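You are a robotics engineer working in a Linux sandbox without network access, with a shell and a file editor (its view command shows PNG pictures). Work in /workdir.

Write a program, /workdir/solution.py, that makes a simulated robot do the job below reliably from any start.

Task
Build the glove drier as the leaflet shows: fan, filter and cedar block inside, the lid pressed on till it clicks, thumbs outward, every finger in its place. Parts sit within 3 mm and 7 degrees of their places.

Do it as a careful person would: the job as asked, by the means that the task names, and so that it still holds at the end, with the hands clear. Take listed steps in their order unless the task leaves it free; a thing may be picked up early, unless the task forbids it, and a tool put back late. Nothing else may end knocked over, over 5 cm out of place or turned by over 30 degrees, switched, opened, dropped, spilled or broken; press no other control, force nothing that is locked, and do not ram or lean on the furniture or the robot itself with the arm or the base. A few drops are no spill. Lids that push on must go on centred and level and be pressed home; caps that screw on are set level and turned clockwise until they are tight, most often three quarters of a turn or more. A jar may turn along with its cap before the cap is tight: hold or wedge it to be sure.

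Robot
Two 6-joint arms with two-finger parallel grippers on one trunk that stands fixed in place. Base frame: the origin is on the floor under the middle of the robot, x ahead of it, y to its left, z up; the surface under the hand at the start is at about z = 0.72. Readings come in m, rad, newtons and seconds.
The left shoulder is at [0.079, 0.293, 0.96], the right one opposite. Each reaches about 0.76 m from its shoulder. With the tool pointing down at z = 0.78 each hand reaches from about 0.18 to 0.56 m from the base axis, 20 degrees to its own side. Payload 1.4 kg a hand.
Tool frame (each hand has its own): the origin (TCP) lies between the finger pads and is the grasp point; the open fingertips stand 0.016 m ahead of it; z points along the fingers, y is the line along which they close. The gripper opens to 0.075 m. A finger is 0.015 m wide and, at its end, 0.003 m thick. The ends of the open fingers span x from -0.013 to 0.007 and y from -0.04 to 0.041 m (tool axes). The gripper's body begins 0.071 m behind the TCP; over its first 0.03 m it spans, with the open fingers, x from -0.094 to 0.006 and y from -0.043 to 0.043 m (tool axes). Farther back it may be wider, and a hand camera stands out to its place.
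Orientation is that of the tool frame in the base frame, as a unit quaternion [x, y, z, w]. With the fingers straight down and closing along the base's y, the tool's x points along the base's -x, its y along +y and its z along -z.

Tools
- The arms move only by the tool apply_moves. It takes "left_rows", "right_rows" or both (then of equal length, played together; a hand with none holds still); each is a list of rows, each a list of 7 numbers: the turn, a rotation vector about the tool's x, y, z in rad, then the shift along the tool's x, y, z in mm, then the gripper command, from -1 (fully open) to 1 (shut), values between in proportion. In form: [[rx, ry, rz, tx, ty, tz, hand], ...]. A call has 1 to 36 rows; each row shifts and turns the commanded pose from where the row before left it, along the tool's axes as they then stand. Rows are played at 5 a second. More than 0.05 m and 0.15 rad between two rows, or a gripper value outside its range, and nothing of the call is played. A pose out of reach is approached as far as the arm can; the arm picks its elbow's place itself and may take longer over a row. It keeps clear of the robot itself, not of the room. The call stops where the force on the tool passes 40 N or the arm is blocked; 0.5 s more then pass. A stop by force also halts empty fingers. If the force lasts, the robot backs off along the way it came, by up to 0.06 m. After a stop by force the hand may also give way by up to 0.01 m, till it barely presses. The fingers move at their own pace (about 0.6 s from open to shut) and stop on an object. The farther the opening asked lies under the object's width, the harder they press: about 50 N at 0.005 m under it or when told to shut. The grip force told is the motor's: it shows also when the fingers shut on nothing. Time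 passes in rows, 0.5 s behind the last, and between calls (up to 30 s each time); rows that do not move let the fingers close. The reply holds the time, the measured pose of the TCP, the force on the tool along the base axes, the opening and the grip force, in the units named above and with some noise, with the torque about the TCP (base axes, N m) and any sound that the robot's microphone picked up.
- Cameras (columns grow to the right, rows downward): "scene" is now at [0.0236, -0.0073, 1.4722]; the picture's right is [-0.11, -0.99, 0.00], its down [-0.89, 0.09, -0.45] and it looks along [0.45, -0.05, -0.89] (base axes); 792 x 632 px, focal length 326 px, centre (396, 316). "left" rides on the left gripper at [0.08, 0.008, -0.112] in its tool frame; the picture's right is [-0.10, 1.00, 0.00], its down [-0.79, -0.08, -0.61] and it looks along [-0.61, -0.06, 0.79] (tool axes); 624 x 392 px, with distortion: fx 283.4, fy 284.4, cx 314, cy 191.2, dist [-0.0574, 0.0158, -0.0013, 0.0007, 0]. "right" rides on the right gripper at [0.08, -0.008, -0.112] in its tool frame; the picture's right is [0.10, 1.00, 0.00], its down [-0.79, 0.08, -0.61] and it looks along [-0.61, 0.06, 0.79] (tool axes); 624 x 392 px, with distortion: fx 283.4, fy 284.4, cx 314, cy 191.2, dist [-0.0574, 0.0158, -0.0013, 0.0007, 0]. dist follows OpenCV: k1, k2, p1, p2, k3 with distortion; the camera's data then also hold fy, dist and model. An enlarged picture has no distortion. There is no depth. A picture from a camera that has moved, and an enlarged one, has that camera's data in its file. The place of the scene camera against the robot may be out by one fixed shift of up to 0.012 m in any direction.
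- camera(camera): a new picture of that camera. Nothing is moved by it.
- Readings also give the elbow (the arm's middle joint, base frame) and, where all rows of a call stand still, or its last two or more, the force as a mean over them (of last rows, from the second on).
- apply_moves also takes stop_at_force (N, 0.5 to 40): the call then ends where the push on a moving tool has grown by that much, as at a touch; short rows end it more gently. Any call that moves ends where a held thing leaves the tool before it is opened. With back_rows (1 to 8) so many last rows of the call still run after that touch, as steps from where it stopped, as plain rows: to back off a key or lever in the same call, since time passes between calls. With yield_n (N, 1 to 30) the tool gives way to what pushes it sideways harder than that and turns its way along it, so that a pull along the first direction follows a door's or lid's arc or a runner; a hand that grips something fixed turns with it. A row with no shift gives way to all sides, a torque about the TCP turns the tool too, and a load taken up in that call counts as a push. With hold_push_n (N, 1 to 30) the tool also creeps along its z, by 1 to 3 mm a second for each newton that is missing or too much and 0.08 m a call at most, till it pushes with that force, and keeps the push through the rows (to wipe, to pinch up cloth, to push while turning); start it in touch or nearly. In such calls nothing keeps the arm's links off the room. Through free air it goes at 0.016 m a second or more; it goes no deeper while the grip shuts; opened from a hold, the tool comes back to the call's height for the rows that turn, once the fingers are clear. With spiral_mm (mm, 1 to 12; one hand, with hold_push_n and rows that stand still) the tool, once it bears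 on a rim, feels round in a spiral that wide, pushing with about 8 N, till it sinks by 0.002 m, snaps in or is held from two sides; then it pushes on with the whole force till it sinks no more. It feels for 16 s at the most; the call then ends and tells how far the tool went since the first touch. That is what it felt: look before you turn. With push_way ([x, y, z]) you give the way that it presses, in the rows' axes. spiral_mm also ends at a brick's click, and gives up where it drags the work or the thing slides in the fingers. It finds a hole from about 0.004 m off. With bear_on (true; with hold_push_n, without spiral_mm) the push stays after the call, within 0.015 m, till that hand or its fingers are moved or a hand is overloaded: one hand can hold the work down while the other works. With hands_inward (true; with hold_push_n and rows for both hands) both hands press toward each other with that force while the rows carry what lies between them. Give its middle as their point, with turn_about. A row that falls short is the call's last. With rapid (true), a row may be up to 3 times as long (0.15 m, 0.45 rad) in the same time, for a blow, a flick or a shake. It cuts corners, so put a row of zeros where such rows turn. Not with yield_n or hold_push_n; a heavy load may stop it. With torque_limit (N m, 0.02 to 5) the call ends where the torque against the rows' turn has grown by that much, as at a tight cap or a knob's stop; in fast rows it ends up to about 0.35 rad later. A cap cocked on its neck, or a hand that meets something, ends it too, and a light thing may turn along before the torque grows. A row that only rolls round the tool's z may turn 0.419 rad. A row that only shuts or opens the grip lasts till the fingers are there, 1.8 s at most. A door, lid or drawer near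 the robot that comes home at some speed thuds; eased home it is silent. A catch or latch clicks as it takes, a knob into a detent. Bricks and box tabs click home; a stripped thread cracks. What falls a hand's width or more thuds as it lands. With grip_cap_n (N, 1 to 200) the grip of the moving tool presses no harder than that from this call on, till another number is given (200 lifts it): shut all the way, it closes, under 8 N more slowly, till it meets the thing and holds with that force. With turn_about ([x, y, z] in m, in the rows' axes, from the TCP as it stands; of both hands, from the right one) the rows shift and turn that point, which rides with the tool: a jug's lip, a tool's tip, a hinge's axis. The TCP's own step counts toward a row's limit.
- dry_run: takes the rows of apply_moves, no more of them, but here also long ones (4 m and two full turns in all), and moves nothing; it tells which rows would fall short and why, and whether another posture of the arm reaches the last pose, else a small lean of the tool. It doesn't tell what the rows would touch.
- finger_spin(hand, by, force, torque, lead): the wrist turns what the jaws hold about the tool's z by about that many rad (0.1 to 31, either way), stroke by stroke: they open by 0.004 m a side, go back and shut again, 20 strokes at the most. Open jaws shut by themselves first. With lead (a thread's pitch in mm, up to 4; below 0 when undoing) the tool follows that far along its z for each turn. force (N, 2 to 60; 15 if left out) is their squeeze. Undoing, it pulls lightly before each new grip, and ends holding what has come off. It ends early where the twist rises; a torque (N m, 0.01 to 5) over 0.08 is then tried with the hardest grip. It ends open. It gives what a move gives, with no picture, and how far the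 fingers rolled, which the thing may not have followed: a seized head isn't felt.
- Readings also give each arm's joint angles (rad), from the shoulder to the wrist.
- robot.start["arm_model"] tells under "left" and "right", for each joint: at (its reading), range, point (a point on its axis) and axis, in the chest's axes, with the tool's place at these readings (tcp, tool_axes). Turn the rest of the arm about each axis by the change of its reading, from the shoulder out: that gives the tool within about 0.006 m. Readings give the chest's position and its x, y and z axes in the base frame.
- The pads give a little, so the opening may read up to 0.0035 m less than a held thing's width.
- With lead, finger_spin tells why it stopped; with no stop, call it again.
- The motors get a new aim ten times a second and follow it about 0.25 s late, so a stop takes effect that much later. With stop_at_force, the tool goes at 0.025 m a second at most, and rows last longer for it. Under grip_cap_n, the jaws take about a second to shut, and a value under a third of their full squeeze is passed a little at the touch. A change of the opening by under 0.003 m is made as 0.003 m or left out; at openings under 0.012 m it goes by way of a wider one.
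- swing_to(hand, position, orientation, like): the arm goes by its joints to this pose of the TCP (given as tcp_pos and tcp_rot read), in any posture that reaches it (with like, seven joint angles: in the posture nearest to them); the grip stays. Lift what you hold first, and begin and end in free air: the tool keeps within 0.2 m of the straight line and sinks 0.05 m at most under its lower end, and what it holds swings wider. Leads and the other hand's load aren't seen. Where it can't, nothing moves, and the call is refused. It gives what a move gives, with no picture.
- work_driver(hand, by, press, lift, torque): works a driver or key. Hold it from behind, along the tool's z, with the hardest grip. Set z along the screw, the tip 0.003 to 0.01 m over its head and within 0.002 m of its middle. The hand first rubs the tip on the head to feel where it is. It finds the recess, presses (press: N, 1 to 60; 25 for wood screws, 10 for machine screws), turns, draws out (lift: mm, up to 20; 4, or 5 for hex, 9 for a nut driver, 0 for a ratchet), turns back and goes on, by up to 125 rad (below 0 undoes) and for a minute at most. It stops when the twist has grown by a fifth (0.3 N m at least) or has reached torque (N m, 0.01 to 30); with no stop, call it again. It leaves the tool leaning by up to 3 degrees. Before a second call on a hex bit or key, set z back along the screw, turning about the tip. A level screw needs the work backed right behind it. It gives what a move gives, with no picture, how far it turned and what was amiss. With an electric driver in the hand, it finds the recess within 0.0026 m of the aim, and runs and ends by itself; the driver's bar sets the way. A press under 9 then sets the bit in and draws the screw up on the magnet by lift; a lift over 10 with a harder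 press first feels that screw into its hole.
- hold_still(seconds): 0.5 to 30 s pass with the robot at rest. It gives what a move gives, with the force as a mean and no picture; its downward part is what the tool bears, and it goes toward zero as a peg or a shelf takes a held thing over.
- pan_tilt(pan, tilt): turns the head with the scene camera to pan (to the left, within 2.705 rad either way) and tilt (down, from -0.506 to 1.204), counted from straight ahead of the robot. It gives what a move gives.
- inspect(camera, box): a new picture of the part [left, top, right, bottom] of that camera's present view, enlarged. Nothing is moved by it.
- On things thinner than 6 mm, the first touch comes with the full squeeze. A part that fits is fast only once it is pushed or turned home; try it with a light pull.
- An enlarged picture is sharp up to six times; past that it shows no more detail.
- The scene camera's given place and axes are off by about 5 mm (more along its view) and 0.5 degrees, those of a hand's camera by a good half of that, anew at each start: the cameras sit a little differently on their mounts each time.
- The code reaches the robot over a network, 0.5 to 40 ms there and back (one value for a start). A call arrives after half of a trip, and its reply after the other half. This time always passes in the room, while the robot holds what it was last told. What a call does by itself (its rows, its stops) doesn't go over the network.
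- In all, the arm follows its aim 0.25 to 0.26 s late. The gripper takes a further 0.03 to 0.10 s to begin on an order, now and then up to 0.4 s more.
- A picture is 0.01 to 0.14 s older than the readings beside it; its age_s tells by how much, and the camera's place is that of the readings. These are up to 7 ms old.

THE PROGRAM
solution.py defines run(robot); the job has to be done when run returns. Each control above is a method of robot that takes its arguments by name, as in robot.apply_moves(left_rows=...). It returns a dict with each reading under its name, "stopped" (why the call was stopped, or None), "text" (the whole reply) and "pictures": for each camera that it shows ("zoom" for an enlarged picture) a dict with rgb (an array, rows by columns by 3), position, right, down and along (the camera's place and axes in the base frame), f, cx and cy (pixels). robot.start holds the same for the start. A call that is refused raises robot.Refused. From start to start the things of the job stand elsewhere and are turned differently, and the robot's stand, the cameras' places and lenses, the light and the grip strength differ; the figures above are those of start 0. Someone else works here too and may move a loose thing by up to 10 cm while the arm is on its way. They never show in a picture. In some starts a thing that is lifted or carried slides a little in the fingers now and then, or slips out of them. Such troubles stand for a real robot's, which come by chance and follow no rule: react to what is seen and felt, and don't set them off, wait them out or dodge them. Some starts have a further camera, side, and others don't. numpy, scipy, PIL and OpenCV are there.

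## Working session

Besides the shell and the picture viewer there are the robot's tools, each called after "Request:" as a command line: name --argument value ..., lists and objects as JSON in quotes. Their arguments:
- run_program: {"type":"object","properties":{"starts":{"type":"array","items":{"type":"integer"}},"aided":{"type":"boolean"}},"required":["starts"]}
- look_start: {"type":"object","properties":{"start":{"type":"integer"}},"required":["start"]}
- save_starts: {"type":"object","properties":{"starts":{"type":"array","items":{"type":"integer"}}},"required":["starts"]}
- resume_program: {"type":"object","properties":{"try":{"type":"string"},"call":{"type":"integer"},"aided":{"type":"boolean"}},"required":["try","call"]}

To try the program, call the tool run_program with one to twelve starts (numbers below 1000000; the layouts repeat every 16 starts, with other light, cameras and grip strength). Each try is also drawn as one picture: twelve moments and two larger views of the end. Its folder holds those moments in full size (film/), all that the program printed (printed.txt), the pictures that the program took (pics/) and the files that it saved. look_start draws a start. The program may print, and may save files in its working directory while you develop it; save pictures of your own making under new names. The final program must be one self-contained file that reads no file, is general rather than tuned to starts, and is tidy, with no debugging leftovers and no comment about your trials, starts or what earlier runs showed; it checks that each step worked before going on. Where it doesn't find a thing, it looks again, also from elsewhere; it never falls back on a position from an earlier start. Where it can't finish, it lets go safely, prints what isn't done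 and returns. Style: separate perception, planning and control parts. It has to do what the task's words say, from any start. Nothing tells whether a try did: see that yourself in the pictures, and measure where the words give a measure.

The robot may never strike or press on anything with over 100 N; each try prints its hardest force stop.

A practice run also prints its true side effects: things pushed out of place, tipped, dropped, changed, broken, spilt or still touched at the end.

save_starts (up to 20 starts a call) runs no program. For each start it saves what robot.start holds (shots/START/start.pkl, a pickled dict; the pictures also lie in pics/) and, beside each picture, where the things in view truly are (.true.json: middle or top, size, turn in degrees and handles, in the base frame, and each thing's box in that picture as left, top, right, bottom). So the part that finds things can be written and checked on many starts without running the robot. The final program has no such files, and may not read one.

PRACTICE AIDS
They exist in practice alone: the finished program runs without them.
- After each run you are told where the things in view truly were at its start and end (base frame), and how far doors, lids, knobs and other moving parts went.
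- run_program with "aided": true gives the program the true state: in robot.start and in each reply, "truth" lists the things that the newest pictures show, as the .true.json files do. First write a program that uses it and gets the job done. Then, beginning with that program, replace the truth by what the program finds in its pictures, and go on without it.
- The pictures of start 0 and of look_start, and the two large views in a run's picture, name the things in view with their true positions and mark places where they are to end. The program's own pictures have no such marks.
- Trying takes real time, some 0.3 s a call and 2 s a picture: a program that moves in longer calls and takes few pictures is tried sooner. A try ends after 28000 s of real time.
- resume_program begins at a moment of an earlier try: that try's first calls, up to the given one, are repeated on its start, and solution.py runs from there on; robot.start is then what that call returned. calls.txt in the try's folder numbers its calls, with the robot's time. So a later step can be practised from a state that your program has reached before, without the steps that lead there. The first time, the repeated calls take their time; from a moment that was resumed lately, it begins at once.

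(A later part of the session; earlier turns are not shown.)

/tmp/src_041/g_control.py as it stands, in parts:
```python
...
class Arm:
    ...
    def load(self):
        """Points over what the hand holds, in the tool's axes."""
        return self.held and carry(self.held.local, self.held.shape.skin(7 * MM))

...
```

View /tmp/in.jpg

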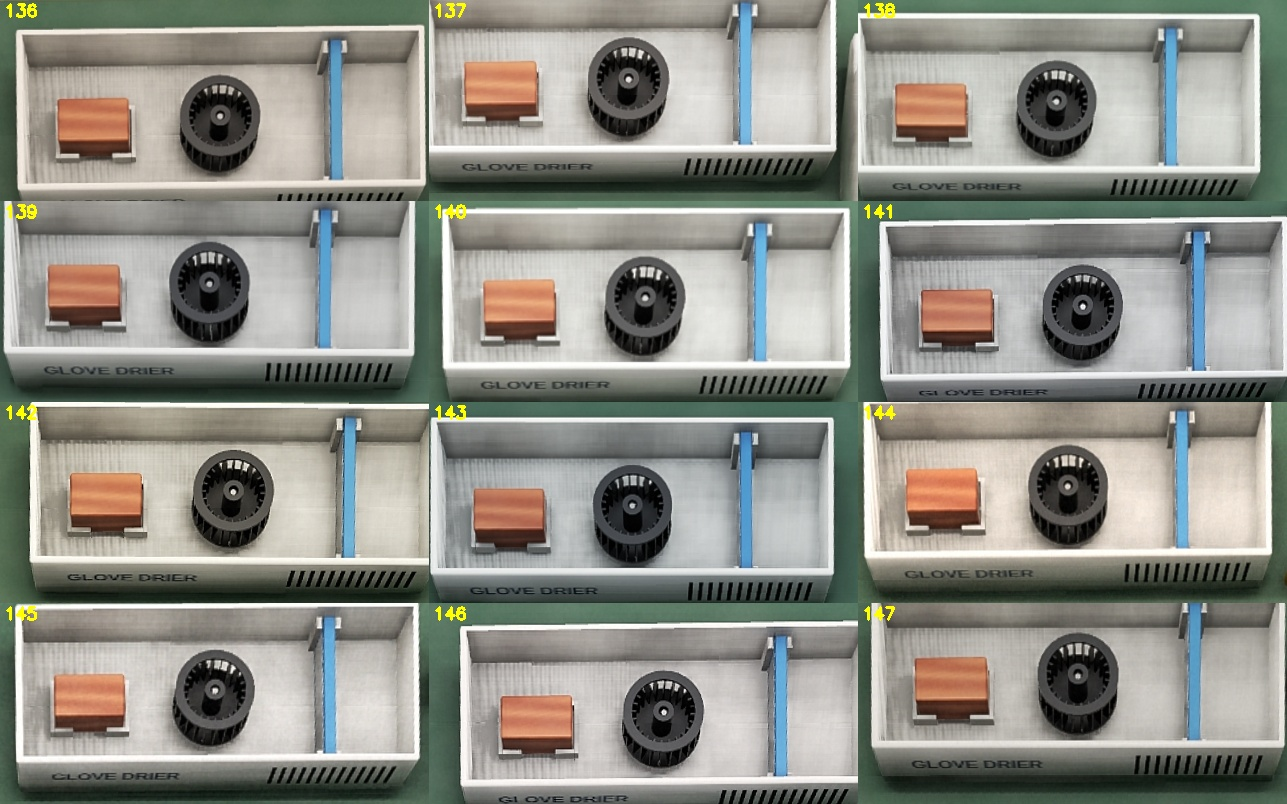

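Request:
run_program --starts '[148,149,150,151,156,167,172,164,165,166,183,188]'

```text
start 148: the program ran to its end; ended at 4722 s after 3517 calls; force stops 0; side effects: none; picture: runs/042_start148/film.png
truly, at the start (base frame, m): glove drier base middle [0.42, -0.05, 0.752], turned -90.0 degrees; fan wheel middle [0.202, 0.211, 0.741], turned -95.0 degrees; air filter middle [0.252, -0.44, 0.744], turned -166.0 degrees; cedar block middle [0.198, -0.239, 0.741], turned -7.0 degrees; wrist tube middle [0.294, 0.302, 0.758], turned -102.0 degrees; drier palm middle [0.289, 0.186, 0.768], turned 74.0 degrees; little finger tube middle [0.5, -0.051, 0.754], turned 37.0 degrees; medium finger tube middle [0.252, 0.398, 0.752], turned 153.0 degrees; long finger tube middle [0.475, 0.145, 0.766], turned -90.0 degrees; medium finger tube middle [0.483, 0.257, 0.761], turned -96.0 degrees; thumb tube middle [0.344, 0.306, 0.753], turned 105.0 degrees; wrist tube middle [0.358, -0.231, 0.758], turned 57.0 degrees; drier palm middle [0.397, -0.555, 0.734], turned 174.0 degrees; little finger tube middle [0.252, -0.266, 0.754], turned -175.0 degrees; medium finger tube middle [0.526, -0.299, 0.761], turned 28.0 degrees; long finger tube middle [0.475, -0.445, 0.766], turned -90.0 degrees
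truly, at the end (base frame, m): glove drier base middle [0.42, -0.05, 0.752], turned -90.0 degrees; wrist tube middle [0.42, 0.022, 0.809], turned 90.0 degrees; drier palm middle [0.42, 0.035, 0.859], turned 90.0 degrees; little finger tube middle [0.42, -0.086, 0.907], turned 21.0 degrees; medium finger tube middle [0.42, 0.01, 0.914], turned -132.0 degrees; long finger tube middle [0.42, 0.034, 0.92], turned -120.0 degrees; medium finger tube middle [0.421, 0.058, 0.914], turned -67.0 degrees; thumb tube middle [0.421, 0.086, 0.882], turned 179.0 degrees; wrist tube middle [0.42, -0.122, 0.809], turned 90.0 degrees; drier palm middle [0.42, -0.136, 0.859], turned -90.0 degrees; little finger tube middle [0.42, -0.014, 0.907], turned 111.0 degrees; medium finger tube middle [0.682, -0.183, 0.728], turned 117.0 degrees; long finger tube middle [0.475, -0.445, 0.766], turned -90.0 degrees; medium finger tube middle [0.42, -0.11, 0.914], turned 19.0 degrees; thumb tube middle [0.42, -0.186, 0.882], turned 34.0 degrees; glove drier lid middle [0.42, -0.05, 0.785], turned -90.0 degrees
the medium finger isn't where it was
right ring finger: the right arm was stopped: stopped in row 12 (right hand): the held thing left the tool; the commanded pose is now the measured one
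right ring finger: the right arm was stopped: stopped in row 7 (right hand): the held thing left the tool; the commanded pose is now the measured one
right index finger: it can't be found
right index finger: it can't be found
right index finger: it can't be found
right index finger: it can't be found
right index finger: it can't be found
right index finger: it can't be found
right index finger: it can't be found
right index finger: it can't be found
right index finger: it can't be found
right index finger: it can't be found
right index finger: it can't be found
right index finger: it can't be found
giving up: too many setbacks (right index finger)
not done: right index finger, right middle finger

start 149: the program ran to its end; ended at 1577 s after 1552 calls; force stops 0; side effects: none; picture: runs/042_start149/film.png
truly, at the start (base frame, m): glove drier base middle [0.42, 0.05, 0.752], turned -90.0 degrees; fan wheel middle [0.23, 0.422, 0.741], turned -32.0 degrees; air filter middle [0.258, -0.137, 0.744], turned -123.0 degrees; cedar block middle [0.182, -0.262, 0.738], turned -82.0 degrees; wrist tube middle [0.291, 0.315, 0.758], turned -79.0 degrees; drier palm middle [0.36, 0.391, 0.769], turned -82.0 degrees; little finger tube middle [0.521, 0.218, 0.754], turned -113.0 degrees; medium finger tube middle [0.294, 0.417, 0.761], turned -165.0 degrees; long finger tube middle [0.475, 0.245, 0.766], turned -90.0 degrees; medium finger tube middle [0.555, 0.259, 0.752], turned -90.0 degrees; thumb tube middle [0.514, 0.444, 0.753], turned -15.0 degrees; wrist tube middle [0.317, -0.206, 0.758], turned -168.0 degrees; drier palm middle [0.375, -0.364, 0.768], turned -97.0 degrees; little finger tube middle [0.455, -0.398, 0.745], turned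 168.0 degrees; medium finger tube middle [0.517, 0.097, 0.761], turned 52.0 degrees; long finger tube middle [0.475, -0.345, 0.766], turned -90.0 degrees
truly, at the end (base frame, m): glove drier base middle [0.421, 0.05, 0.752], turned -90.0 degrees; fan wheel middle [0.421, 0.05, 0.753], turned 133.0 degrees; wrist tube middle [0.421, 0.122, 0.809], turned -89.0 degrees; drier palm middle [0.42, 0.136, 0.859], turned 91.0 degrees; little finger tube middle [0.421, 0.087, 0.907], turned 85.0 degrees; medium finger tube middle [0.421, 0.11, 0.914], turned -119.0 degrees; long finger tube middle [0.42, 0.134, 0.92], turned -119.0 degrees; medium finger tube middle [0.42, 0.158, 0.914], turned -119.0 degrees; thumb tube middle [0.419, 0.186, 0.882], turned -43.0 degrees; wrist tube middle [0.421, -0.022, 0.809], turned -91.0 degrees; drier palm middle [0.421, -0.036, 0.859], turned -91.0 degrees; little finger tube middle [0.422, 0.014, 0.907], turned -59.0 degrees; medium finger tube middle [0.421, -0.01, 0.914], turned -131.0 degrees; long finger tube middle [0.42, -0.034, 0.92], turned 90.0 degrees; medium finger tube middle [0.42, -0.058, 0.914], turned 134.0 degrees; thumb tube middle [0.42, -0.086, 0.882], turned -85.0 degrees
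fan: the fan isn't seen where it was
the glove drier is built

start 150: the program ran to its end; ended at 1341 s after 1139 calls; force stops 0; side effects: none; picture: runs/042_start150/film.png
truly, at the start (base frame, m): glove drier base middle [0.47, 0.0, 0.752], turned -90.0 degrees; fan wheel middle [0.427, 0.251, 0.741], turned 8.0 degrees; air filter middle [0.364, -0.265, 0.744], turned -165.0 degrees; cedar block middle [0.435, -0.21, 0.741], turned -66.0 degrees; wrist tube middle [0.285, 0.429, 0.758], turned 44.0 degrees; drier palm middle [0.576, 0.416, 0.768], turned -120.0 degrees; little finger tube middle [0.568, 0.086, 0.754], turned 113.0 degrees; medium finger tube middle [0.388, 0.417, 0.761], turned 174.0 degrees; long finger tube middle [0.525, 0.195, 0.766], turned -90.0 degrees; medium finger tube middle [0.493, 0.225, 0.761], turned 163.0 degrees; thumb tube middle [0.362, 0.223, 0.753], turned 31.0 degrees; wrist tube middle [0.287, -0.218, 0.758], turned -109.0 degrees; drier palm middle [0.288, -0.432, 0.768], turned 149.0 degrees; little finger tube middle [0.307, -0.163, 0.754], turned 179.0 degrees; medium finger tube middle [0.485, -0.258, 0.761], turned -128.0 degrees; long finger tube middle [0.525, -0.395, 0.766], turned -90.0 degrees
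truly, at the end (base frame, m): glove drier base middle [0.471, 0.0, 0.752], turned -90.0 degrees; fan wheel middle [0.47, 0.0, 0.753], turned -97.0 degrees; wrist tube middle [0.471, 0.072, 0.809], turned 91.0 degrees; drier palm middle [0.47, 0.086, 0.859], turned 92.0 degrees; little finger tube middle [0.472, 0.036, 0.907], turned -64.0 degrees; medium finger tube middle [0.471, 0.06, 0.914], turned -168.0 degrees; long finger tube middle [0.47, 0.085, 0.92], turned -133.0 degrees; medium finger tube middle [0.469, 0.108, 0.914], turned 150.0 degrees; thumb tube middle [0.468, 0.136, 0.882], turned 124.0 degrees; wrist tube middle [0.471, -0.072, 0.809], turned 90.0 degrees; drier palm middle [0.47, -0.086, 0.859], turned -90.0 degrees; little finger tube middle [0.47, -0.037, 0.907], turned 29.0 degrees; medium finger tube middle [0.47, -0.109, 0.914], turned -112.0 degrees; long finger tube middle [0.47, -0.084, 0.92], turned -1.0 degrees; medium finger tube middle [0.471, -0.061, 0.914], turned -165.0 degrees; thumb tube middle [0.47, -0.137, 0.882], turned 139.0 degrees
right wrist tube: the wrist tube isn't seen where it was
the wrist tube isn't where it was
the glove drier is built

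start 151: the program ran to its end; ended at 1544 s after 1374 calls; force stops 0; side effects: none; picture: runs/042_start151/film.png
truly, at the start (base frame, m): glove drier base middle [0.47, 0.0, 0.752], turned -90.0 degrees; fan wheel middle [0.267, 0.395, 0.741], turned -172.0 degrees; air filter middle [0.309, -0.416, 0.744], turned -112.0 degrees; cedar block middle [0.439, -0.2, 0.741], turned -168.0 degrees; wrist tube middle [0.388, 0.275, 0.758], turned 151.0 degrees; drier palm middle [0.451, 0.407, 0.768], turned -87.0 degrees; little finger tube middle [0.588, 0.03, 0.745], turned 150.0 degrees; medium finger tube middle [0.388, 0.473, 0.728], turned -176.0 degrees; long finger tube middle [0.525, 0.195, 0.766], turned -90.0 degrees; medium finger tube middle [0.466, 0.234, 0.761], turned -76.0 degrees; thumb tube middle [0.212, 0.291, 0.729], turned 86.0 degrees; wrist tube middle [0.255, -0.352, 0.758], turned 69.0 degrees; drier palm middle [0.423, -0.437, 0.768], turned -88.0 degrees; little finger tube middle [0.353, -0.339, 0.754], turned -169.0 degrees; medium finger tube middle [0.611, -0.008, 0.737], turned -82.0 degrees; long finger tube middle [0.525, -0.395, 0.766], turned -90.0 degrees
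truly, at the end (base frame, m): glove drier base middle [0.471, 0.001, 0.752], turned -90.0 degrees; fan wheel middle [0.471, 0.0, 0.753], turned 39.0 degrees; air filter middle [0.471, -0.08, 0.752], turned -91.0 degrees; cedar block middle [0.471, 0.088, 0.749], turned -89.0 degrees; wrist tube middle [0.471, 0.073, 0.809], turned 89.0 degrees; drier palm middle [0.472, 0.086, 0.859], turned 88.0 degrees; little finger tube middle [0.47, 0.037, 0.907], turned 149.0 degrees; medium finger tube middle [0.47, -0.106, 0.914], turned -154.0 degrees; long finger tube middle [0.471, 0.085, 0.92], turned -137.0 degrees; medium finger tube middle [0.471, 0.061, 0.914], turned -79.0 degrees; thumb tube middle [0.47, -0.134, 0.882], turned -62.0 degrees; wrist tube middle [0.471, -0.071, 0.809], turned -90.0 degrees; drier palm middle [0.47, -0.084, 0.859], turned -90.0 degrees; little finger tube middle [0.471, -0.035, 0.907], turned -30.0 degrees; medium finger tube middle [0.47, -0.059, 0.914], turned 7.0 degrees; long finger tube middle [0.47, -0.082, 0.92], turned 15.0 degrees
the glove drier is built

start 156: the program ran to its end; ended at 1638 s after 1441 calls; force stops 0; side effects: none; picture: runs/042_start156/film.png
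truly, at the start (base frame, m): glove drier base middle [0.47, -0.05, 0.752], turned -90.0 degrees; fan wheel middle [0.266, 0.231, 0.741], turned -159.0 degrees; air filter middle [0.355, -0.431, 0.744], turned -45.0 degrees; cedar block middle [0.27, -0.338, 0.741], turned -100.0 degrees; wrist tube middle [0.374, 0.411, 0.754], turned 106.0 degrees; drier palm middle [0.44, 0.194, 0.768], turned -105.0 degrees; little finger tube middle [0.505, 0.113, 0.754], turned 59.0 degrees; medium finger tube middle [0.456, 0.352, 0.761], turned 26.0 degrees; long finger tube middle [0.525, 0.145, 0.766], turned -90.0 degrees; medium finger tube middle [0.558, 0.254, 0.761], turned 36.0 degrees; thumb tube middle [0.256, 0.321, 0.753], turned -172.0 degrees; wrist tube middle [0.348, -0.346, 0.758], turned 120.0 degrees; drier palm middle [0.62, -0.413, 0.734], turned -92.0 degrees; little finger tube middle [0.39, -0.257, 0.754], turned 132.0 degrees; medium finger tube middle [0.59, -0.03, 0.752], turned -90.0 degrees; long finger tube middle [0.525, -0.445, 0.766], turned -90.0 degrees
truly, at the end (base frame, m): glove drier base middle [0.47, -0.05, 0.752], turned -90.0 degrees; fan wheel middle [0.47, -0.05, 0.753], turned 82.0 degrees; wrist tube middle [0.471, 0.022, 0.809], turned -91.0 degrees; drier palm middle [0.471, 0.035, 0.859], turned 88.0 degrees; little finger tube middle [0.47, -0.014, 0.907], turned 119.0 degrees; medium finger tube middle [0.47, 0.01, 0.914], turned 9.0 degrees; long finger tube middle [0.471, 0.034, 0.92], turned -106.0 degrees; medium finger tube middle [0.472, 0.058, 0.914], turned 1.0 degrees; thumb tube middle [0.472, 0.086, 0.882], turned -129.0 degrees; wrist tube middle [0.471, -0.122, 0.809], turned -89.0 degrees; drier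 palm middle [0.47, -0.136, 0.859], turned -89.0 degrees; little finger tube middle [0.47, -0.087, 0.907], turned -135.0 degrees; medium finger tube middle [0.471, -0.158, 0.914], turned 164.0 degrees; long finger tube middle [0.47, -0.135, 0.92], turned 7.0 degrees; medium finger tube middle [0.47, -0.111, 0.914], turned -175.0 degrees; thumb tube middle [0.471, -0.186, 0.882], turned 162.0 degrees
the wrist tube isn't where it was
right thumb: the drier isn't seen where it was
the glove drier is built

start 167: the program ran to its end; ended at 1537 s after 1387 calls; force stops 0; side effects: none; picture: runs/042_start167/film.png
truly, at the start (base frame, m): glove drier base middle [0.47, 0.0, 0.752], turned -90.0 degrees; fan wheel middle [0.267, 0.395, 0.741], turned -171.0 degrees; air filter middle [0.309, -0.416, 0.744], turned -112.0 degrees; cedar block middle [0.439, -0.2, 0.741], turned -168.0 degrees; wrist tube middle [0.388, 0.275, 0.758], turned 151.0 degrees; drier palm middle [0.451, 0.407, 0.768], turned -87.0 degrees; little finger tube middle [0.588, 0.03, 0.745], turned 150.0 degrees; medium finger tube middle [0.388, 0.473, 0.728], turned -176.0 degrees; long finger tube middle [0.525, 0.195, 0.766], turned -90.0 degrees; medium finger tube middle [0.466, 0.234, 0.761], turned -76.0 degrees; thumb tube middle [0.212, 0.291, 0.729], turned 86.0 degrees; wrist tube middle [0.255, -0.352, 0.758], turned 69.0 degrees; drier palm middle [0.423, -0.437, 0.768], turned -88.0 degrees; little finger tube middle [0.353, -0.339, 0.754], turned -169.0 degrees; medium finger tube middle [0.611, -0.008, 0.737], turned -82.0 degrees; long finger tube middle [0.525, -0.395, 0.766], turned -90.0 degrees
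truly, at the end (base frame, m): glove drier base middle [0.471, 0.0, 0.752], turned -90.0 degrees; fan wheel middle [0.47, 0.0, 0.753], turned 39.0 degrees; cedar block middle [0.471, 0.088, 0.749], turned -90.0 degrees; wrist tube middle [0.471, 0.072, 0.809], turned 90.0 degrees; drier palm middle [0.472, 0.085, 0.859], turned 90.0 degrees; little finger tube middle [0.472, 0.035, 0.907], turned 151.0 degrees; medium finger tube middle [0.471, -0.107, 0.914], turned -153.0 degrees; long finger tube middle [0.471, 0.083, 0.92], turned -152.0 degrees; medium finger tube middle [0.472, 0.059, 0.914], turned -78.0 degrees; thumb tube middle [0.472, -0.135, 0.882], turned -62.0 degrees; wrist tube middle [0.471, -0.072, 0.809], turned -90.0 degrees; drier palm middle [0.471, -0.085, 0.859], turned -89.0 degrees; little finger tube middle [0.47, -0.036, 0.907], turned -33.0 degrees; medium finger tube middle [0.47, -0.06, 0.914], turned 2.0 degrees; long finger tube middle [0.471, -0.083, 0.92], turned 21.0 degrees; medium finger tube middle [0.472, 0.107, 0.914], turned -129.0 degrees
the glove drier is built

start 172: the program ran to its end; ended at 1853 s after 1706 calls; force stops 0; side effects: none; picture: runs/042_start172/film.png
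truly, at the start (base frame, m): glove drier base middle [0.47, -0.05, 0.752], turned -90.0 degrees; fan wheel middle [0.266, 0.231, 0.741], turned -159.0 degrees; air filter middle [0.355, -0.431, 0.744], turned -45.0 degrees; cedar block middle [0.27, -0.338, 0.741], turned -100.0 degrees; wrist tube middle [0.374, 0.411, 0.754], turned 106.0 degrees; drier palm middle [0.44, 0.194, 0.768], turned -105.0 degrees; little finger tube middle [0.505, 0.113, 0.754], turned 59.0 degrees; medium finger tube middle [0.456, 0.352, 0.761], turned 26.0 degrees; long finger tube middle [0.525, 0.145, 0.766], turned -90.0 degrees; medium finger tube middle [0.558, 0.254, 0.761], turned 36.0 degrees; thumb tube middle [0.256, 0.321, 0.753], turned -172.0 degrees; wrist tube middle [0.348, -0.346, 0.758], turned 120.0 degrees; drier palm middle [0.62, -0.413, 0.734], turned -92.0 degrees; little finger tube middle [0.39, -0.257, 0.754], turned 132.0 degrees; medium finger tube middle [0.59, -0.03, 0.752], turned -90.0 degrees; long finger tube middle [0.525, -0.445, 0.766], turned -90.0 degrees
truly, at the end (base frame, m): glove drier base middle [0.471, -0.05, 0.752], turned -90.0 degrees; fan wheel middle [0.471, -0.05, 0.753], turned 82.0 degrees; wrist tube middle [0.471, 0.021, 0.809], turned -90.0 degrees; drier palm middle [0.472, 0.035, 0.859], turned 90.0 degrees; little finger tube middle [0.472, -0.015, 0.907], turned 118.0 degrees; medium finger tube middle [0.472, 0.009, 0.914], turned 10.0 degrees; long finger tube middle [0.472, 0.033, 0.92], turned -105.0 degrees; medium finger tube middle [0.472, 0.057, 0.914], turned 3.0 degrees; thumb tube middle [0.472, 0.085, 0.882], turned -99.0 degrees; wrist tube middle [0.471, -0.122, 0.809], turned -90.0 degrees; drier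 palm middle [0.471, -0.135, 0.859], turned -91.0 degrees; little finger tube middle [0.472, -0.086, 0.907], turned -94.0 degrees; medium finger tube middle [0.471, -0.157, 0.914], turned -132.0 degrees; long finger tube middle [0.471, -0.133, 0.92], turned -1.0 degrees; medium finger tube middle [0.471, -0.109, 0.914], turned -176.0 degrees; thumb tube middle [0.471, -0.186, 0.882], turned -64.0 degrees
right thumb: the drier isn't seen where it was
right thumb: the drier isn't seen where it was
right thumb: the drier isn't seen where it was
the glove drier is built

start 164: the program ran to its end; ended at 1624 s after 1534 calls; force stops 0; side effects: none; picture: runs/042_start164/film.png
truly, at the start (base frame, m): glove drier base middle [0.42, -0.05, 0.752], turned -90.0 degrees; fan wheel middle [0.202, 0.211, 0.741], turned -95.0 degrees; air filter middle [0.252, -0.44, 0.744], turned -166.0 degrees; cedar block middle [0.198, -0.239, 0.741], turned -7.0 degrees; wrist tube middle [0.294, 0.302, 0.758], turned -102.0 degrees; drier palm middle [0.289, 0.186, 0.768], turned 74.0 degrees; little finger tube middle [0.5, -0.051, 0.754], turned 37.0 degrees; medium finger tube middle [0.252, 0.398, 0.752], turned 153.0 degrees; long finger tube middle [0.475, 0.145, 0.766], turned -90.0 degrees; medium finger tube middle [0.483, 0.257, 0.761], turned -96.0 degrees; thumb tube middle [0.344, 0.306, 0.753], turned 105.0 degrees; wrist tube middle [0.358, -0.231, 0.758], turned 57.0 degrees; drier palm middle [0.397, -0.555, 0.734], turned 174.0 degrees; little finger tube middle [0.252, -0.266, 0.754], turned -175.0 degrees; medium finger tube middle [0.526, -0.299, 0.761], turned 28.0 degrees; long finger tube middle [0.475, -0.445, 0.766],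 turned -90.0 degrees
truly, at the end (base frame, m): glove drier base middle [0.42, -0.05, 0.752], turned -90.0 degrees; fan wheel middle [0.42, -0.05, 0.753], turned 41.0 degrees; cedar block middle [0.42, 0.038, 0.749], turned -90.0 degrees; wrist tube middle [0.421, 0.022, 0.809], turned 90.0 degrees; drier palm middle [0.421, 0.035, 0.859], turned 90.0 degrees; little finger tube middle [0.419, -0.087, 0.907], turned 127.0 degrees; medium finger tube middle [0.421, 0.009, 0.914], turned -133.0 degrees; long finger tube middle [0.421, 0.033, 0.92], turned -105.0 degrees; medium finger tube middle [0.421, 0.057, 0.914], turned -52.0 degrees; thumb tube middle [0.421, 0.085, 0.882], turned 179.0 degrees; wrist tube middle [0.42, -0.122, 0.809], turned 91.0 degrees; drier palm middle [0.42, -0.136, 0.859], turned -89.0 degrees; little finger tube middle [0.421, -0.015, 0.907], turned 110.0 degrees; medium finger tube middle [0.42, -0.111, 0.914], turned 44.0 degrees; long finger tube middle [0.42, -0.134, 0.92], turned -58.0 degrees; medium finger tube middle [0.42, -0.158, 0.914], turned 63.0 degrees
the glove drier is built

start 165: the program ran to its end; ended at 1504 s after 1449 calls; force stops 0; side effects: none; picture: runs/042_start165/film.png
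truly, at the start (base frame, m): glove drier base middle [0.42, 0.05, 0.752], turned -90.0 degrees; fan wheel middle [0.23, 0.422, 0.741], turned -32.0 degrees; air filter middle [0.258, -0.137, 0.744], turned -123.0 degrees; cedar block middle [0.182, -0.262, 0.738], turned -82.0 degrees; wrist tube middle [0.291, 0.315, 0.758], turned -79.0 degrees; drier palm middle [0.36, 0.391, 0.769], turned -82.0 degrees; little finger tube middle [0.521, 0.218, 0.754], turned -113.0 degrees; medium finger tube middle [0.294, 0.417, 0.761], turned -165.0 degrees; long finger tube middle [0.475, 0.245, 0.766], turned -90.0 degrees; medium finger tube middle [0.555, 0.259, 0.752], turned -90.0 degrees; thumb tube middle [0.514, 0.444, 0.753], turned -15.0 degrees; wrist tube middle [0.317, -0.206, 0.758], turned -168.0 degrees; drier palm middle [0.375, -0.364, 0.768], turned -97.0 degrees; little finger tube middle [0.455, -0.398, 0.745], turned 168.0 degrees; medium finger tube middle [0.517, 0.097, 0.761], turned 52.0 degrees; long finger tube middle [0.475, -0.345, 0.766], turned -90.0 degrees
truly, at the end (base frame, m): glove drier base middle [0.42, 0.05, 0.752], turned -90.0 degrees; fan wheel middle [0.421, 0.05, 0.753], turned -107.0 degrees; air filter middle [0.42, -0.03, 0.752], turned 90.0 degrees; wrist tube middle [0.421, 0.122, 0.809], turned -91.0 degrees; drier palm middle [0.421, 0.136, 0.859], turned 88.0 degrees; little finger tube middle [0.419, 0.086, 0.907], turned -145.0 degrees; medium finger tube middle [0.42, 0.11, 0.914], turned -122.0 degrees; long finger tube middle [0.421, 0.134, 0.92], turned -124.0 degrees; medium finger tube middle [0.421, -0.01, 0.914], turned -107.0 degrees; thumb tube middle [0.423, 0.186, 0.882], turned -48.0 degrees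; wrist tube middle [0.42, -0.022, 0.809], turned -91.0 degrees; drier palm middle [0.42, -0.036, 0.859], turned -93.0 degrees; little finger tube middle [0.422, 0.014, 0.907], turned -59.0 degrees; medium finger tube middle [0.422, 0.158, 0.914], turned -101.0 degrees; long finger tube middle [0.419, -0.034, 0.92], turned 88.0 degrees; medium finger tube middle [0.419, -0.058, 0.914], turned 115.0 degrees
the glove drier is built

start 166: the program ran to its end; ended at 1350 s after 1151 calls; force stops 0; side effects: none; picture: runs/042_start166/film.png
truly, at the start (base frame, m): glove drier base middle [0.47, 0.0, 0.752], turned -90.0 degrees; fan wheel middle [0.427, 0.251, 0.741], turned 8.0 degrees; air filter middle [0.364, -0.265, 0.744], turned -165.0 degrees; cedar block middle [0.435, -0.21, 0.741], turned -66.0 degrees; wrist tube middle [0.285, 0.429, 0.758], turned 44.0 degrees; drier palm middle [0.576, 0.416, 0.768], turned -120.0 degrees; little finger tube middle [0.568, 0.086, 0.754], turned 113.0 degrees; medium finger tube middle [0.388, 0.417, 0.761], turned 174.0 degrees; long finger tube middle [0.525, 0.195, 0.766], turned -90.0 degrees; medium finger tube middle [0.493, 0.225, 0.761], turned 163.0 degrees; thumb tube middle [0.362, 0.223, 0.753], turned 31.0 degrees; wrist tube middle [0.287, -0.218, 0.758], turned -109.0 degrees; drier palm middle [0.288, -0.432, 0.768], turned 149.0 degrees; little finger tube middle [0.307, -0.163, 0.754], turned 179.0 degrees; medium finger tube middle [0.485, -0.258, 0.761], turned -128.0 degrees; long finger tube middle [0.525, -0.395, 0.766], turned -90.0 degrees
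truly, at the end (base frame, m): glove drier base middle [0.471, -0.001, 0.752], turned -90.0 degrees; fan wheel middle [0.471, -0.001, 0.753], turned -98.0 degrees; wrist tube middle [0.471, 0.071, 0.809], turned 90.0 degrees; drier palm middle [0.471, 0.084, 0.859], turned 90.0 degrees; little finger tube middle [0.472, 0.035, 0.907], turned 23.0 degrees; medium finger tube middle [0.471, 0.058, 0.914], turned -171.0 degrees; long finger tube middle [0.472, 0.082, 0.92], turned -150.0 degrees; medium finger tube middle [0.472, 0.106, 0.914], turned 148.0 degrees; thumb tube middle [0.472, 0.134, 0.882], turned 120.0 degrees; wrist tube middle [0.471, -0.073, 0.809], turned 89.0 degrees; drier palm middle [0.471, -0.086, 0.859], turned -91.0 degrees; little finger tube middle [0.472, -0.037, 0.907], turned 29.0 degrees; medium finger tube middle [0.47, -0.108, 0.914], turned -113.0 degrees; long finger tube middle [0.471, -0.085, 0.92], turned -2.0 degrees; medium finger tube middle [0.471, -0.061, 0.914], turned -164.0 degrees; thumb tube middle [0.47, -0.137, 0.882], turned 124.0 degrees
the glove drier is built

start 183: the program ran to its end; ended at 1749 s after 1649 calls; force stops 0; side effects: none; picture: runs/042_start183/film.png
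truly, at the start (base frame, m): glove drier base middle [0.47, 0.0, 0.752], turned -90.0 degrees; fan wheel middle [0.267, 0.395, 0.741], turned -171.0 degrees; air filter middle [0.309, -0.416, 0.744], turned -112.0 degrees; cedar block middle [0.439, -0.2, 0.741], turned -168.0 degrees; wrist tube middle [0.388, 0.275, 0.758], turned 151.0 degrees; drier palm middle [0.451, 0.407, 0.768], turned -87.0 degrees; little finger tube middle [0.588, 0.03, 0.745], turned 150.0 degrees; medium finger tube middle [0.388, 0.473, 0.728], turned -176.0 degrees; long finger tube middle [0.525, 0.195, 0.766], turned -90.0 degrees; medium finger tube middle [0.466, 0.234, 0.761], turned -76.0 degrees; thumb tube middle [0.212, 0.291, 0.729], turned 86.0 degrees; wrist tube middle [0.255, -0.352, 0.758], turned 69.0 degrees; drier palm middle [0.423, -0.437, 0.768], turned -88.0 degrees; little finger tube middle [0.353, -0.339, 0.754], turned -169.0 degrees; medium finger tube middle [0.611, -0.008, 0.737], turned -82.0 degrees; long finger tube middle [0.525, -0.395, 0.766], turned -90.0 degrees
truly, at the end (base frame, m): glove drier base middle [0.47, 0.001, 0.752], turned -90.0 degrees; fan wheel middle [0.471, 0.0, 0.753], turned 39.0 degrees; cedar block middle [0.471, 0.088, 0.749], turned -90.0 degrees; wrist tube middle [0.47, 0.073, 0.809], turned 90.0 degrees; drier palm middle [0.47, 0.086, 0.859], turned 91.0 degrees; little finger tube middle [0.471, 0.036, 0.907], turned 169.0 degrees; medium finger tube middle [0.471, -0.107, 0.914], turned -153.0 degrees; long finger tube middle [0.47, 0.084, 0.92], turned -135.0 degrees; medium finger tube middle [0.47, 0.061, 0.914], turned -77.0 degrees; thumb tube middle [0.471, -0.135, 0.882], turned 169.0 degrees; wrist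 tube middle [0.47, -0.071, 0.809], turned -90.0 degrees; drier palm middle [0.471, -0.084, 0.859], turned -90.0 degrees; little finger tube middle [0.471, -0.035, 0.907], turned 154.0 degrees; medium finger tube middle [0.471, -0.059, 0.914], turned 31.0 degrees; long finger tube middle [0.471, -0.082, 0.92], turned 35.0 degrees; medium finger tube middle [0.469, 0.109, 0.914], turned -132.0 degrees
filter: the filter has shifted in the fingers
left thumb: the drier isn't seen where it was
the thumb isn't where it was
right thumb: the thumb stands otherwise than was thought
right thumb: the thumb stands otherwise than was thought
right thumb: the thumb isn't seen where it was
the thumb isn't where it was
the glove drier is built

start 188: the program ran to its end; ended at 1839 s after 1618 calls; force stops 0; side effects: none; picture: runs/042_start188/film.png
truly, at the start (base frame, m): glove drier base middle [0.47, -0.05, 0.752], turned -90.0 degrees; fan wheel middle [0.266, 0.231, 0.741], turned -159.0 degrees; air filter middle [0.355, -0.431, 0.744], turned -45.0 degrees; cedar block middle [0.27, -0.338, 0.741], turned -100.0 degrees; wrist tube middle [0.374, 0.411, 0.754], turned 106.0 degrees; drier palm middle [0.44, 0.194, 0.768], turned -105.0 degrees; little finger tube middle [0.505, 0.113, 0.754], turned 59.0 degrees; medium finger tube middle [0.456, 0.352, 0.761], turned 26.0 degrees; long finger tube middle [0.525, 0.145, 0.766], turned -90.0 degrees; medium finger tube middle [0.558, 0.254, 0.761], turned 36.0 degrees; thumb tube middle [0.256, 0.321, 0.753], turned -172.0 degrees; wrist tube middle [0.348, -0.346, 0.758], turned 120.0 degrees; drier palm middle [0.62, -0.413, 0.734], turned -92.0 degrees; little finger tube middle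 [0.39, -0.257, 0.754], turned 132.0 degrees; medium finger tube middle [0.59, -0.03, 0.752], turned -90.0 degrees; long finger tube middle [0.525, -0.445, 0.766], turned -90.0 degrees
truly, at the end (base frame, m): glove drier base middle [0.471, -0.05, 0.752], turned -90.0 degrees; fan wheel middle [0.471, -0.049, 0.753], turned 81.0 degrees; wrist tube middle [0.472, 0.022, 0.809], turned -90.0 degrees; drier palm middle [0.472, 0.035, 0.859], turned 90.0 degrees; little finger tube middle [0.473, -0.014, 0.907], turned 131.0 degrees; medium finger tube middle [0.473, 0.01, 0.914], turned 11.0 degrees; long finger tube middle [0.473, 0.034, 0.92], turned -108.0 degrees; medium finger tube middle [0.473, 0.058, 0.914], turned 7.0 degrees; thumb tube middle [0.473, 0.086, 0.882], turned -102.0 degrees; wrist tube middle [0.471, -0.122, 0.809], turned -91.0 degrees; drier palm middle [0.471, -0.135, 0.859], turned -93.0 degrees; little finger tube middle [0.473, -0.086, 0.907], turned -123.0 degrees; medium finger tube middle [0.47, -0.158, 0.914], turned 71.0 degrees; long finger tube middle [0.47, -0.134, 0.92], turned 11.0 degrees; medium finger tube middle [0.472, -0.11, 0.914], turned -178.0 degrees; thumb tube middle [0.469, -0.186, 0.882], turned 6.0 degrees
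the medium finger isn't where it was
cedar block: the thumb isn't seen where it was
the thumb isn't where it was
right palm: the drier isn't seen where it was
right palm: the drier isn't seen where it was
the glove drier is built
```

View /workdir/runs/042_start148/film.png

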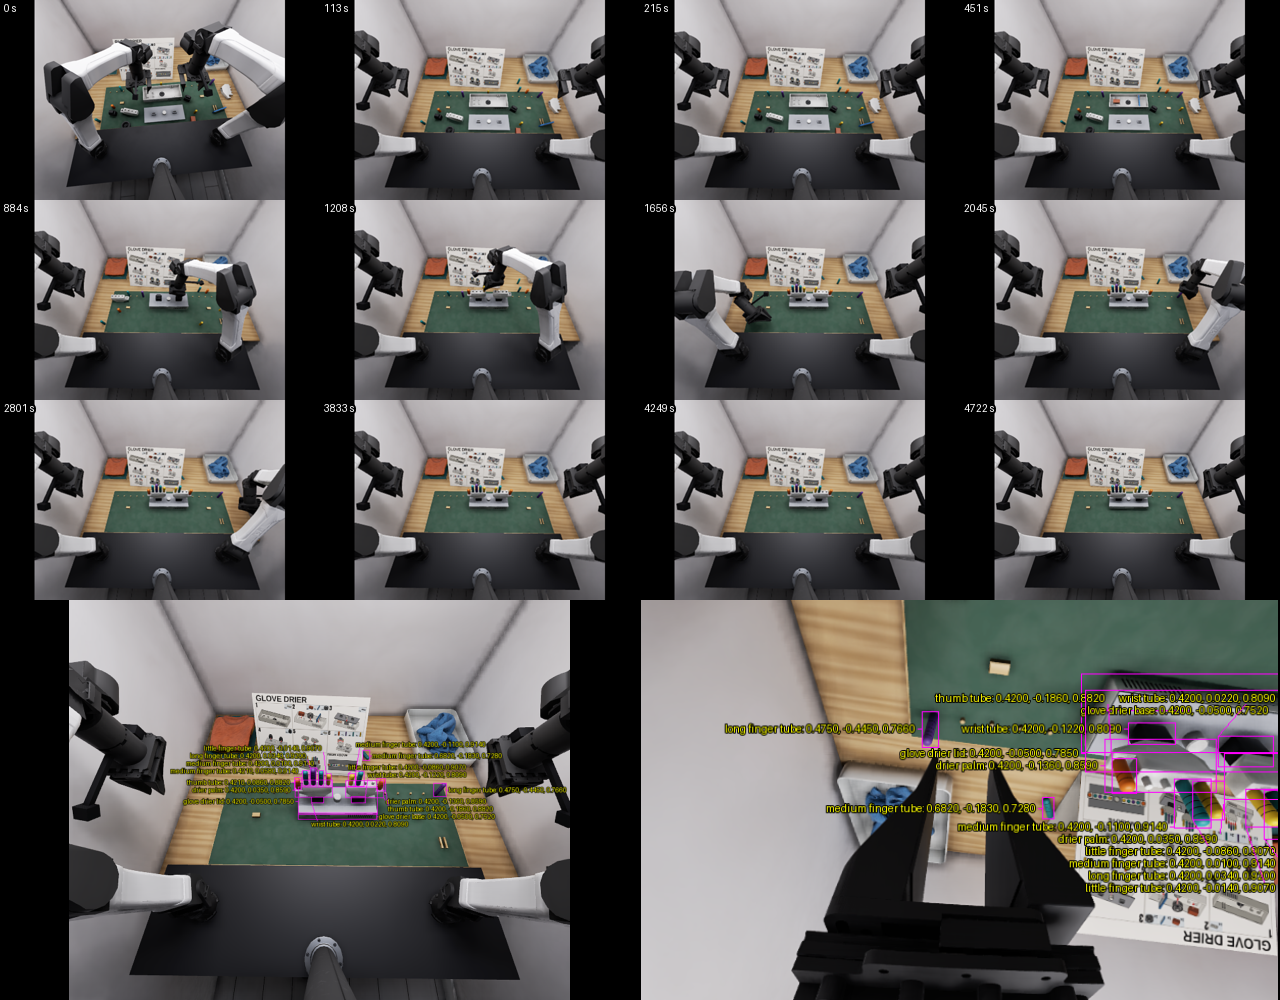

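```bash
cd /workdir; ls runs/042_start148/film; cat src/e1_world.py | sed -n 1,118p
```

```text
00_0s.png
01_113s.png
02_215s.png
03_451s.png
04_884s.png
05_1208s.png
06_1656s.png
07_2045s.png
08_2801s.png
09_3833s.png
10_4249s.png
11_4722s.png
# ======================================================================================
# Perception: what is known of the table
# ======================================================================================

def corners_of(*bodies):
    return np.vstack([carry(body.T, body.shape.corners) for body in bodies])


class World:
    """Everything on and round the table, in the robot's base frame."""

    def __init__(self):
        self.mat = Frame(shift(.45, 0, .729), None, mat_shape(), "mat")
        self.table = Frame(None, self.mat, block((-272, 600), 596, (-40, -9), WOOD), "table")
        self.plate = Frame(None, None, PLATE, "the robot's plate")
        self.walls = [Frame(None, self.mat, block((-700, 700), (side * 598, side * 700), (-9, 900), GREY), "wall")
                      for side in (1, -1)]
        self.trunk = Frame(None, None, TRUNK, "the robot's trunk")
        self.clutter, self.parts = [], []

    def bodies(self):
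        """What is known well enough to be drawn."""
        return [self.mat, self.table, self.plate] + self.walls + self.parts

    def in_the_way(self, but=None):
        return [body for body in self.bodies() + self.clutter + [self.trunk] if body is not but]

    def all_of(self, kind):
        return [part for part in self.parts if part.kind is kind]

    def ground(self, points):
        """The height of the mat or the table under points."""
        local = carry(inv(self.mat.T), points)[..., :2]
        on_mat = ((local > self.mat.shape.low[:2]) & (local < self.mat.shape.high[:2])).all(-1)
        return self.mat.T[2, 3] - np.where(on_mat, 0, MAT_THICKNESS)

    def floors(self, kind, point):
        """The heights at which a part may rest about a point: on the table, the mat, the base's floor or the lid."""
        floors = np.unique(self.ground(point + box(7 * MM, 7 * MM, 0)))
        for large, top in () if kind.large else ((BASE, 8 * MM), (LID, 4 * MM)):
            for support in self.all_of(large):
                if (np.abs(carry(inv(support.T), point)[:2]) < support.shape.high[:2] - 4 * MM).all():
                    floors = np.maximum(floors[-1:], support.T[2, 3] + top)
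        return floors

    def put_down(self, part, eye, floor=None):
        """Slide a part along the line of sight from `eye` till it rests on a floor, or else on what is nearest under it."""
        way, height = (part.middle - eye) / (part.middle - eye)[2], part.middle[2]
        part.T = moved(part.T, way * ((floor or self.mat.T[2, 3]) - corners_of(part)[:, 2].min()))
        if floor is None:
            corners, rises = corners_of(part), np.arange(0, .2, 1.5 * MM)
            part.T = moved(part.T, way * (self.ground(corners - way * MAT_THICKNESS / 2) - corners[:, 2]).max())
            line = part.middle + np.outer(rises, way)
            near = [other for other in self.parts
                    if other is not part and norm(line - other.middle).min() < other.shape.reach + part.shape.reach]
            if near:
                free = Obstacles(near).gaps(part.skin() + (line - part.middle)[:, None], -1.5 * MM, MM) > 0
                landings = np.flatnonzero(free & ~np.r_[False, free[:-1]])
                part.T = moved(part.T, way * rises[min(landings, key=lambda k: abs(line[k, 2] - height), default=0)])

    def let_tip(self, part):
        """Turn a part about its middle as its weight would, where it lies over the mat's edge."""
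        middle = part.middle
        skin = carry(part.T, part.shape.skin(2 * MM)) - middle

        def height(R):
            points = skin @ R.T
            return (self.ground(points + middle) - points[:, 2]).max()

        best = np.eye(3)
        for step in np.array([12, 8, 8, 4, 4, 4, 2, 2, 1]) * DEG:
            turns = [rot(rot(Z * bearing) @ X * step) @ best for bearing in np.arange(0, 360, 22.5) * DEG]
            best = min([best] + turns, key=lambda R: round(height(R) / (.1 * MM)))
        part.T = pose(best @ part.T[:3, :3], np.r_[middle[:2], height(best)] + best @ (part.T[:3, 3] - middle))

    def lies_flat(self, part):
        height = np.abs(corners_of(part)[:, 2].min() - self.floors(part.kind, part.middle)).min()
        return part.kind.off_rest(part.T[2, :3]) < 1.5 * DEG and height < 1.5 * MM

    def _gaps(self, part, points):
        """How far the points are from the mat, the table and the parts other than this one."""
        near = [body for body in [self.mat, self.table] + self.parts
                if body is not part and norm(body.middle - part.middle) < body.shape.reach + part.shape.reach]
        return np.min([body.shape.distance(carry(inv(body.T), points)) for body in near], 0)

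    def has_room(self, part):
        """Whether the place of a part isn't taken by something else."""
        return (self._gaps(part, (part.skin() + part.middle) / 2) < 0).mean() < .35

    def can_stay(self, part):
        """Whether a part would stay as it is posed: clear of the others, with its weight over what it touches."""
        skin = part.skin()
        gaps, sunk = self._gaps(part, skin), self.ground(skin[:, None] + box(2.5 * MM, 2.5 * MM, 0)).min(1) - skin[:, 2]
        if (gaps < -3 * MM).mean() > .03 or sunk.max() > 4 * MM:
            return False
        gaps = np.min([gaps] + [body.shape.distance(carry(inv(body.T), skin)) for body in self.clutter], 0)
        feet = skin[gaps < 2.5 * MM, :2].astype(np.float32)
        return len(feet) > 2 and cv2.pointPolygonTest(cv2.convexHull(feet), tuple(part.middle[:2]), True) > -3 * MM

    def loose_prior(self, part, place=3 * MM, angle=4 * DEG):
        if self.lies_flat(part):
            return Prior(part, (place, place, .3 * MM), (.3 * DEG, .3 * DEG, angle))
        return Prior(part, (place, place, 1.5 * MM), angle)

    def table_spots(self):
        """Points a little above the table, or above the drier where that stands, all over where parts may be."""
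        spots = carry(self.mat.T, grid((.24, .03), (.57, .03), 0, 0, 0, 0)[:, :3] + (-.02, 0, 0))
        spots[:, 2] = [self.floors(THUMB, spot)[-1] + 10 * MM for spot in spots]
        return spots[Obstacles(self.clutter + [self.trunk]).gaps(spots[:, None], 0., .01) > 0]

    def in_work_area(self, point, margin=0.):
        x, y, _ = carry(inv(self.mat.T), point)
        return -.31 + margin < x < .24 and abs(y) < .6 - margin


class Head:
    """The scene camera."""
```

```bash
cd /workdir; cat > dev/mosaic.py <<'P'
import sys,glob,json,cv2,numpy as np
def groups_of(run):
    fs=sorted(glob.glob(f'/workdir/runs/{run}/pics/*_zoom.json'),key=lambda f:int(f.split('/')[-1].split('_')[0]))
    groups=[];last=-9
    for f in fs:
        j=json.load(open(f)); n=int(f.split('/')[-1].split('_')[0])
        if j['position'][2]>1.35:
            if n!=last+1 or abs(j['f']-groups[-1][-1][1]['f'])>30: groups.append([])
            groups[-1].append((f,j)); last=n
    return [g for g in groups if len(g)>=4]
def join(g):
    c=np.array([[j['cx'],j['cy']] for f,j in g]); off=np.round(c.max(0)-c).astype(int)
    im=np.zeros((off[:,1].max()+632,off[:,0].max()+792,3),np.uint8)
    for (l,t),(f,j) in zip(off,g):
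        p=cv2.imread(f[:-5]+'.png'); im[t:t+p.shape[0],l:l+p.shape[1]]=p
    return im
if __name__=='__main__':
    G=groups_of(sys.argv[1]); print(len(G),[g[0][0].split('/')[-1][:-10] for g in G])
    cv2.imwrite(sys.argv[3],join(G[int(sys.argv[2])]))
P
python3 dev/mosaic.py 042_start148 -1 /tmp/m.jpg; python3 -c "
import cv2; im=cv2.imread('/tmp/m.jpg'); print(im.shape); h,w=im.shape[:2]; cv2.imwrite('/tmp/m.jpg',im[:int(h*.75),int(w*.25):int(w*.85)])"; grep -n "def seated_prior\|def drier_priors\|def look" -A32 src/e3_looks.py | cut -d- -f2- | head -120
```

```text
38 ['006', '068', '115', '217', '274', '366', '556', '651', '712', '780', '848', '899', '949', '991', '1042', '1096', '1145', '1207', '1276', '1328', '1373', '1423', '1475', '1506', '1887', '2262', '2275', '2385', '2495', '2605', '2716', '2826', '2936', '3047', '3153', '3262', '3372', '3483']
(1262, 2376, 3)
22:def seated_prior(seat):
    """The base may slide, and what is built on it may rock a little in its seat."""
    if seat.holder is None:
        return Prior(seat.part, (MM, MM, .1 * MM), (.02 * DEG, .02 * DEG, .4 * DEG))
    prior = Prior(seat.part, .4 * MM, (.1 if seat.kind.large else 1) * DEG, pivot=np.zeros(3))
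    prior.mean = seat.local @ prior.handle
    return prior


31:def drier_priors(seat):
    """For the part in a seat and those under it."""
    return [seated_prior(seat)] + (drier_priors(seat.holder) if seat.holder else [])


def refind_load(arm, sights, others, leeway):
    """Search for the held part in the fingers, where it may have slid or turned, unless it is about where it was.

    The less `leeway` it is thought to have had since it was last seen, the better another pose has to fit.
    """
    part, before, toll = arm.held, arm.held.local, .07 * 1.5 * MM / leeway
    sights, downhill, found = [(view, [part], scene) for view, _, scene in sights], unit(-arm.tool.T[2, :3] * [1, 0, 1]), []

    def attempt(start, toll, reach=0., swing=0.):
        part.local = start
        prior = in_hand_prior(arm, max(reach / (2 * MM), 2 if toll else 1))
        if reach:
            search(sights[::2], prior, grid((reach, 1.5 * MM), 0, (reach, 1.5 * MM), 0, (swing, 3 * DEG), 0), 2.5)
        fit(sights, [prior], (6, 3, 1.5), 120)
        part.keep_spin(before)
        seen, sought = support(sights)
        pinched = part.shape.distance(carry(inv(part.local), box(3 * MM, 0, (-5 * MM, 13 * MM)))).min() < 3 * MM
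        if not found or pinched and others.gaps(carry(arm.tool.T, arm.load())[None], 0., 0.)[0] > -3 * MM:
            found.append((seen / max(sought, .8 * found[0][2] if found else 1) - toll, part.local if toll else before, sought))
        return max(found, key=lambda entry: entry[0])[:2]

    merit, best = attempt(before, 0)
    for slide in np.r_[-9:-4:4.5, 4.5:32:4.5] * MM if merit < .9 - 2 * toll else ():
        merit, best = attempt(shift(*downhill * slide) @ before, toll + abs(slide))
    for reach, swing, enough in ((12 * MM, 15 * DEG, .8), (24 * MM, 48 * DEG, .65)):
        if merit < enough:
            merit, best = attempt(best, toll + 3 * reach, reach, swing)
    part.local = best
-
81:def look(world, arm, focus=None, priors=(), head=None, unheeded=None):
    """Fit the tool's pose, and the frames of the priors, to new pictures, and teach the arm's calibration.

    The points of `focus` are also seen enlarged, by the hand's camera and by the `head`. The edges of the `unheeded`
    part and of all in it are left out. Gives, for each other body, the share of its edges that were found and their number.
    """
    free, wide = [prior.frame for prior in priors], arm.picture()
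    scene = world.bodies() + arm.hand()
    traced = [world.mat] + [part for part in world.parts if part in free or not (part.doubtful or part.hangs_from(unheeded))]
    sights, priors = [(wide, traced, scene)], list(priors)
    if focus is not None:
        sights.append((arm.picture(focus), traced, scene))
    if head:
        sights.append((head.picture(focus), traced, scene + arm.limbs))
        priors.append(Prior(sights[-1][0].frame, .8 * MM, .02 * DEG))
    if arm.held in free:
        load = priors[free.index(arm.held)]
        refind_load(arm, sights, Obstacles(world.in_the_way(but=arm.held)), load.sigma[0])
        load.mean = arm.held.local @ load.handle
    spins = {part: part.local for part in free if part in world.parts}
    tool = Prior.from_covariance(arm.tool, arm.model.covariance())
    doubt = tool.sigma[3:].max() + tool.sigma[:3].max() / .25
    if doubt > .02:
        reach, eye = min(2.5 * doubt, .16), Prior(arm.tool, .01, doubt, arm.eye.T[:3, :3], arm.eye.local[:3, 3])
        search([(wide, [body for body in traced if body is not arm.held], scene)], eye,
               grid(0, 0, 0, (reach, .012), (reach, .012), (reach * .7, .03)), 3.)
        fit(sights[:1], [tool], (6, 6, 5), 100)
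    fit(sights[:1], [tool, *priors], (5, 3), 100)
    covariance = fit(sights, [tool, *priors], (5, 3, 2, 1.3), 160)
    for part, before in spins.items():
        part.keep_spin(before)
        if part.kind in TUBES and part is not arm.held:
            check_ends(part, sights[1:])
```

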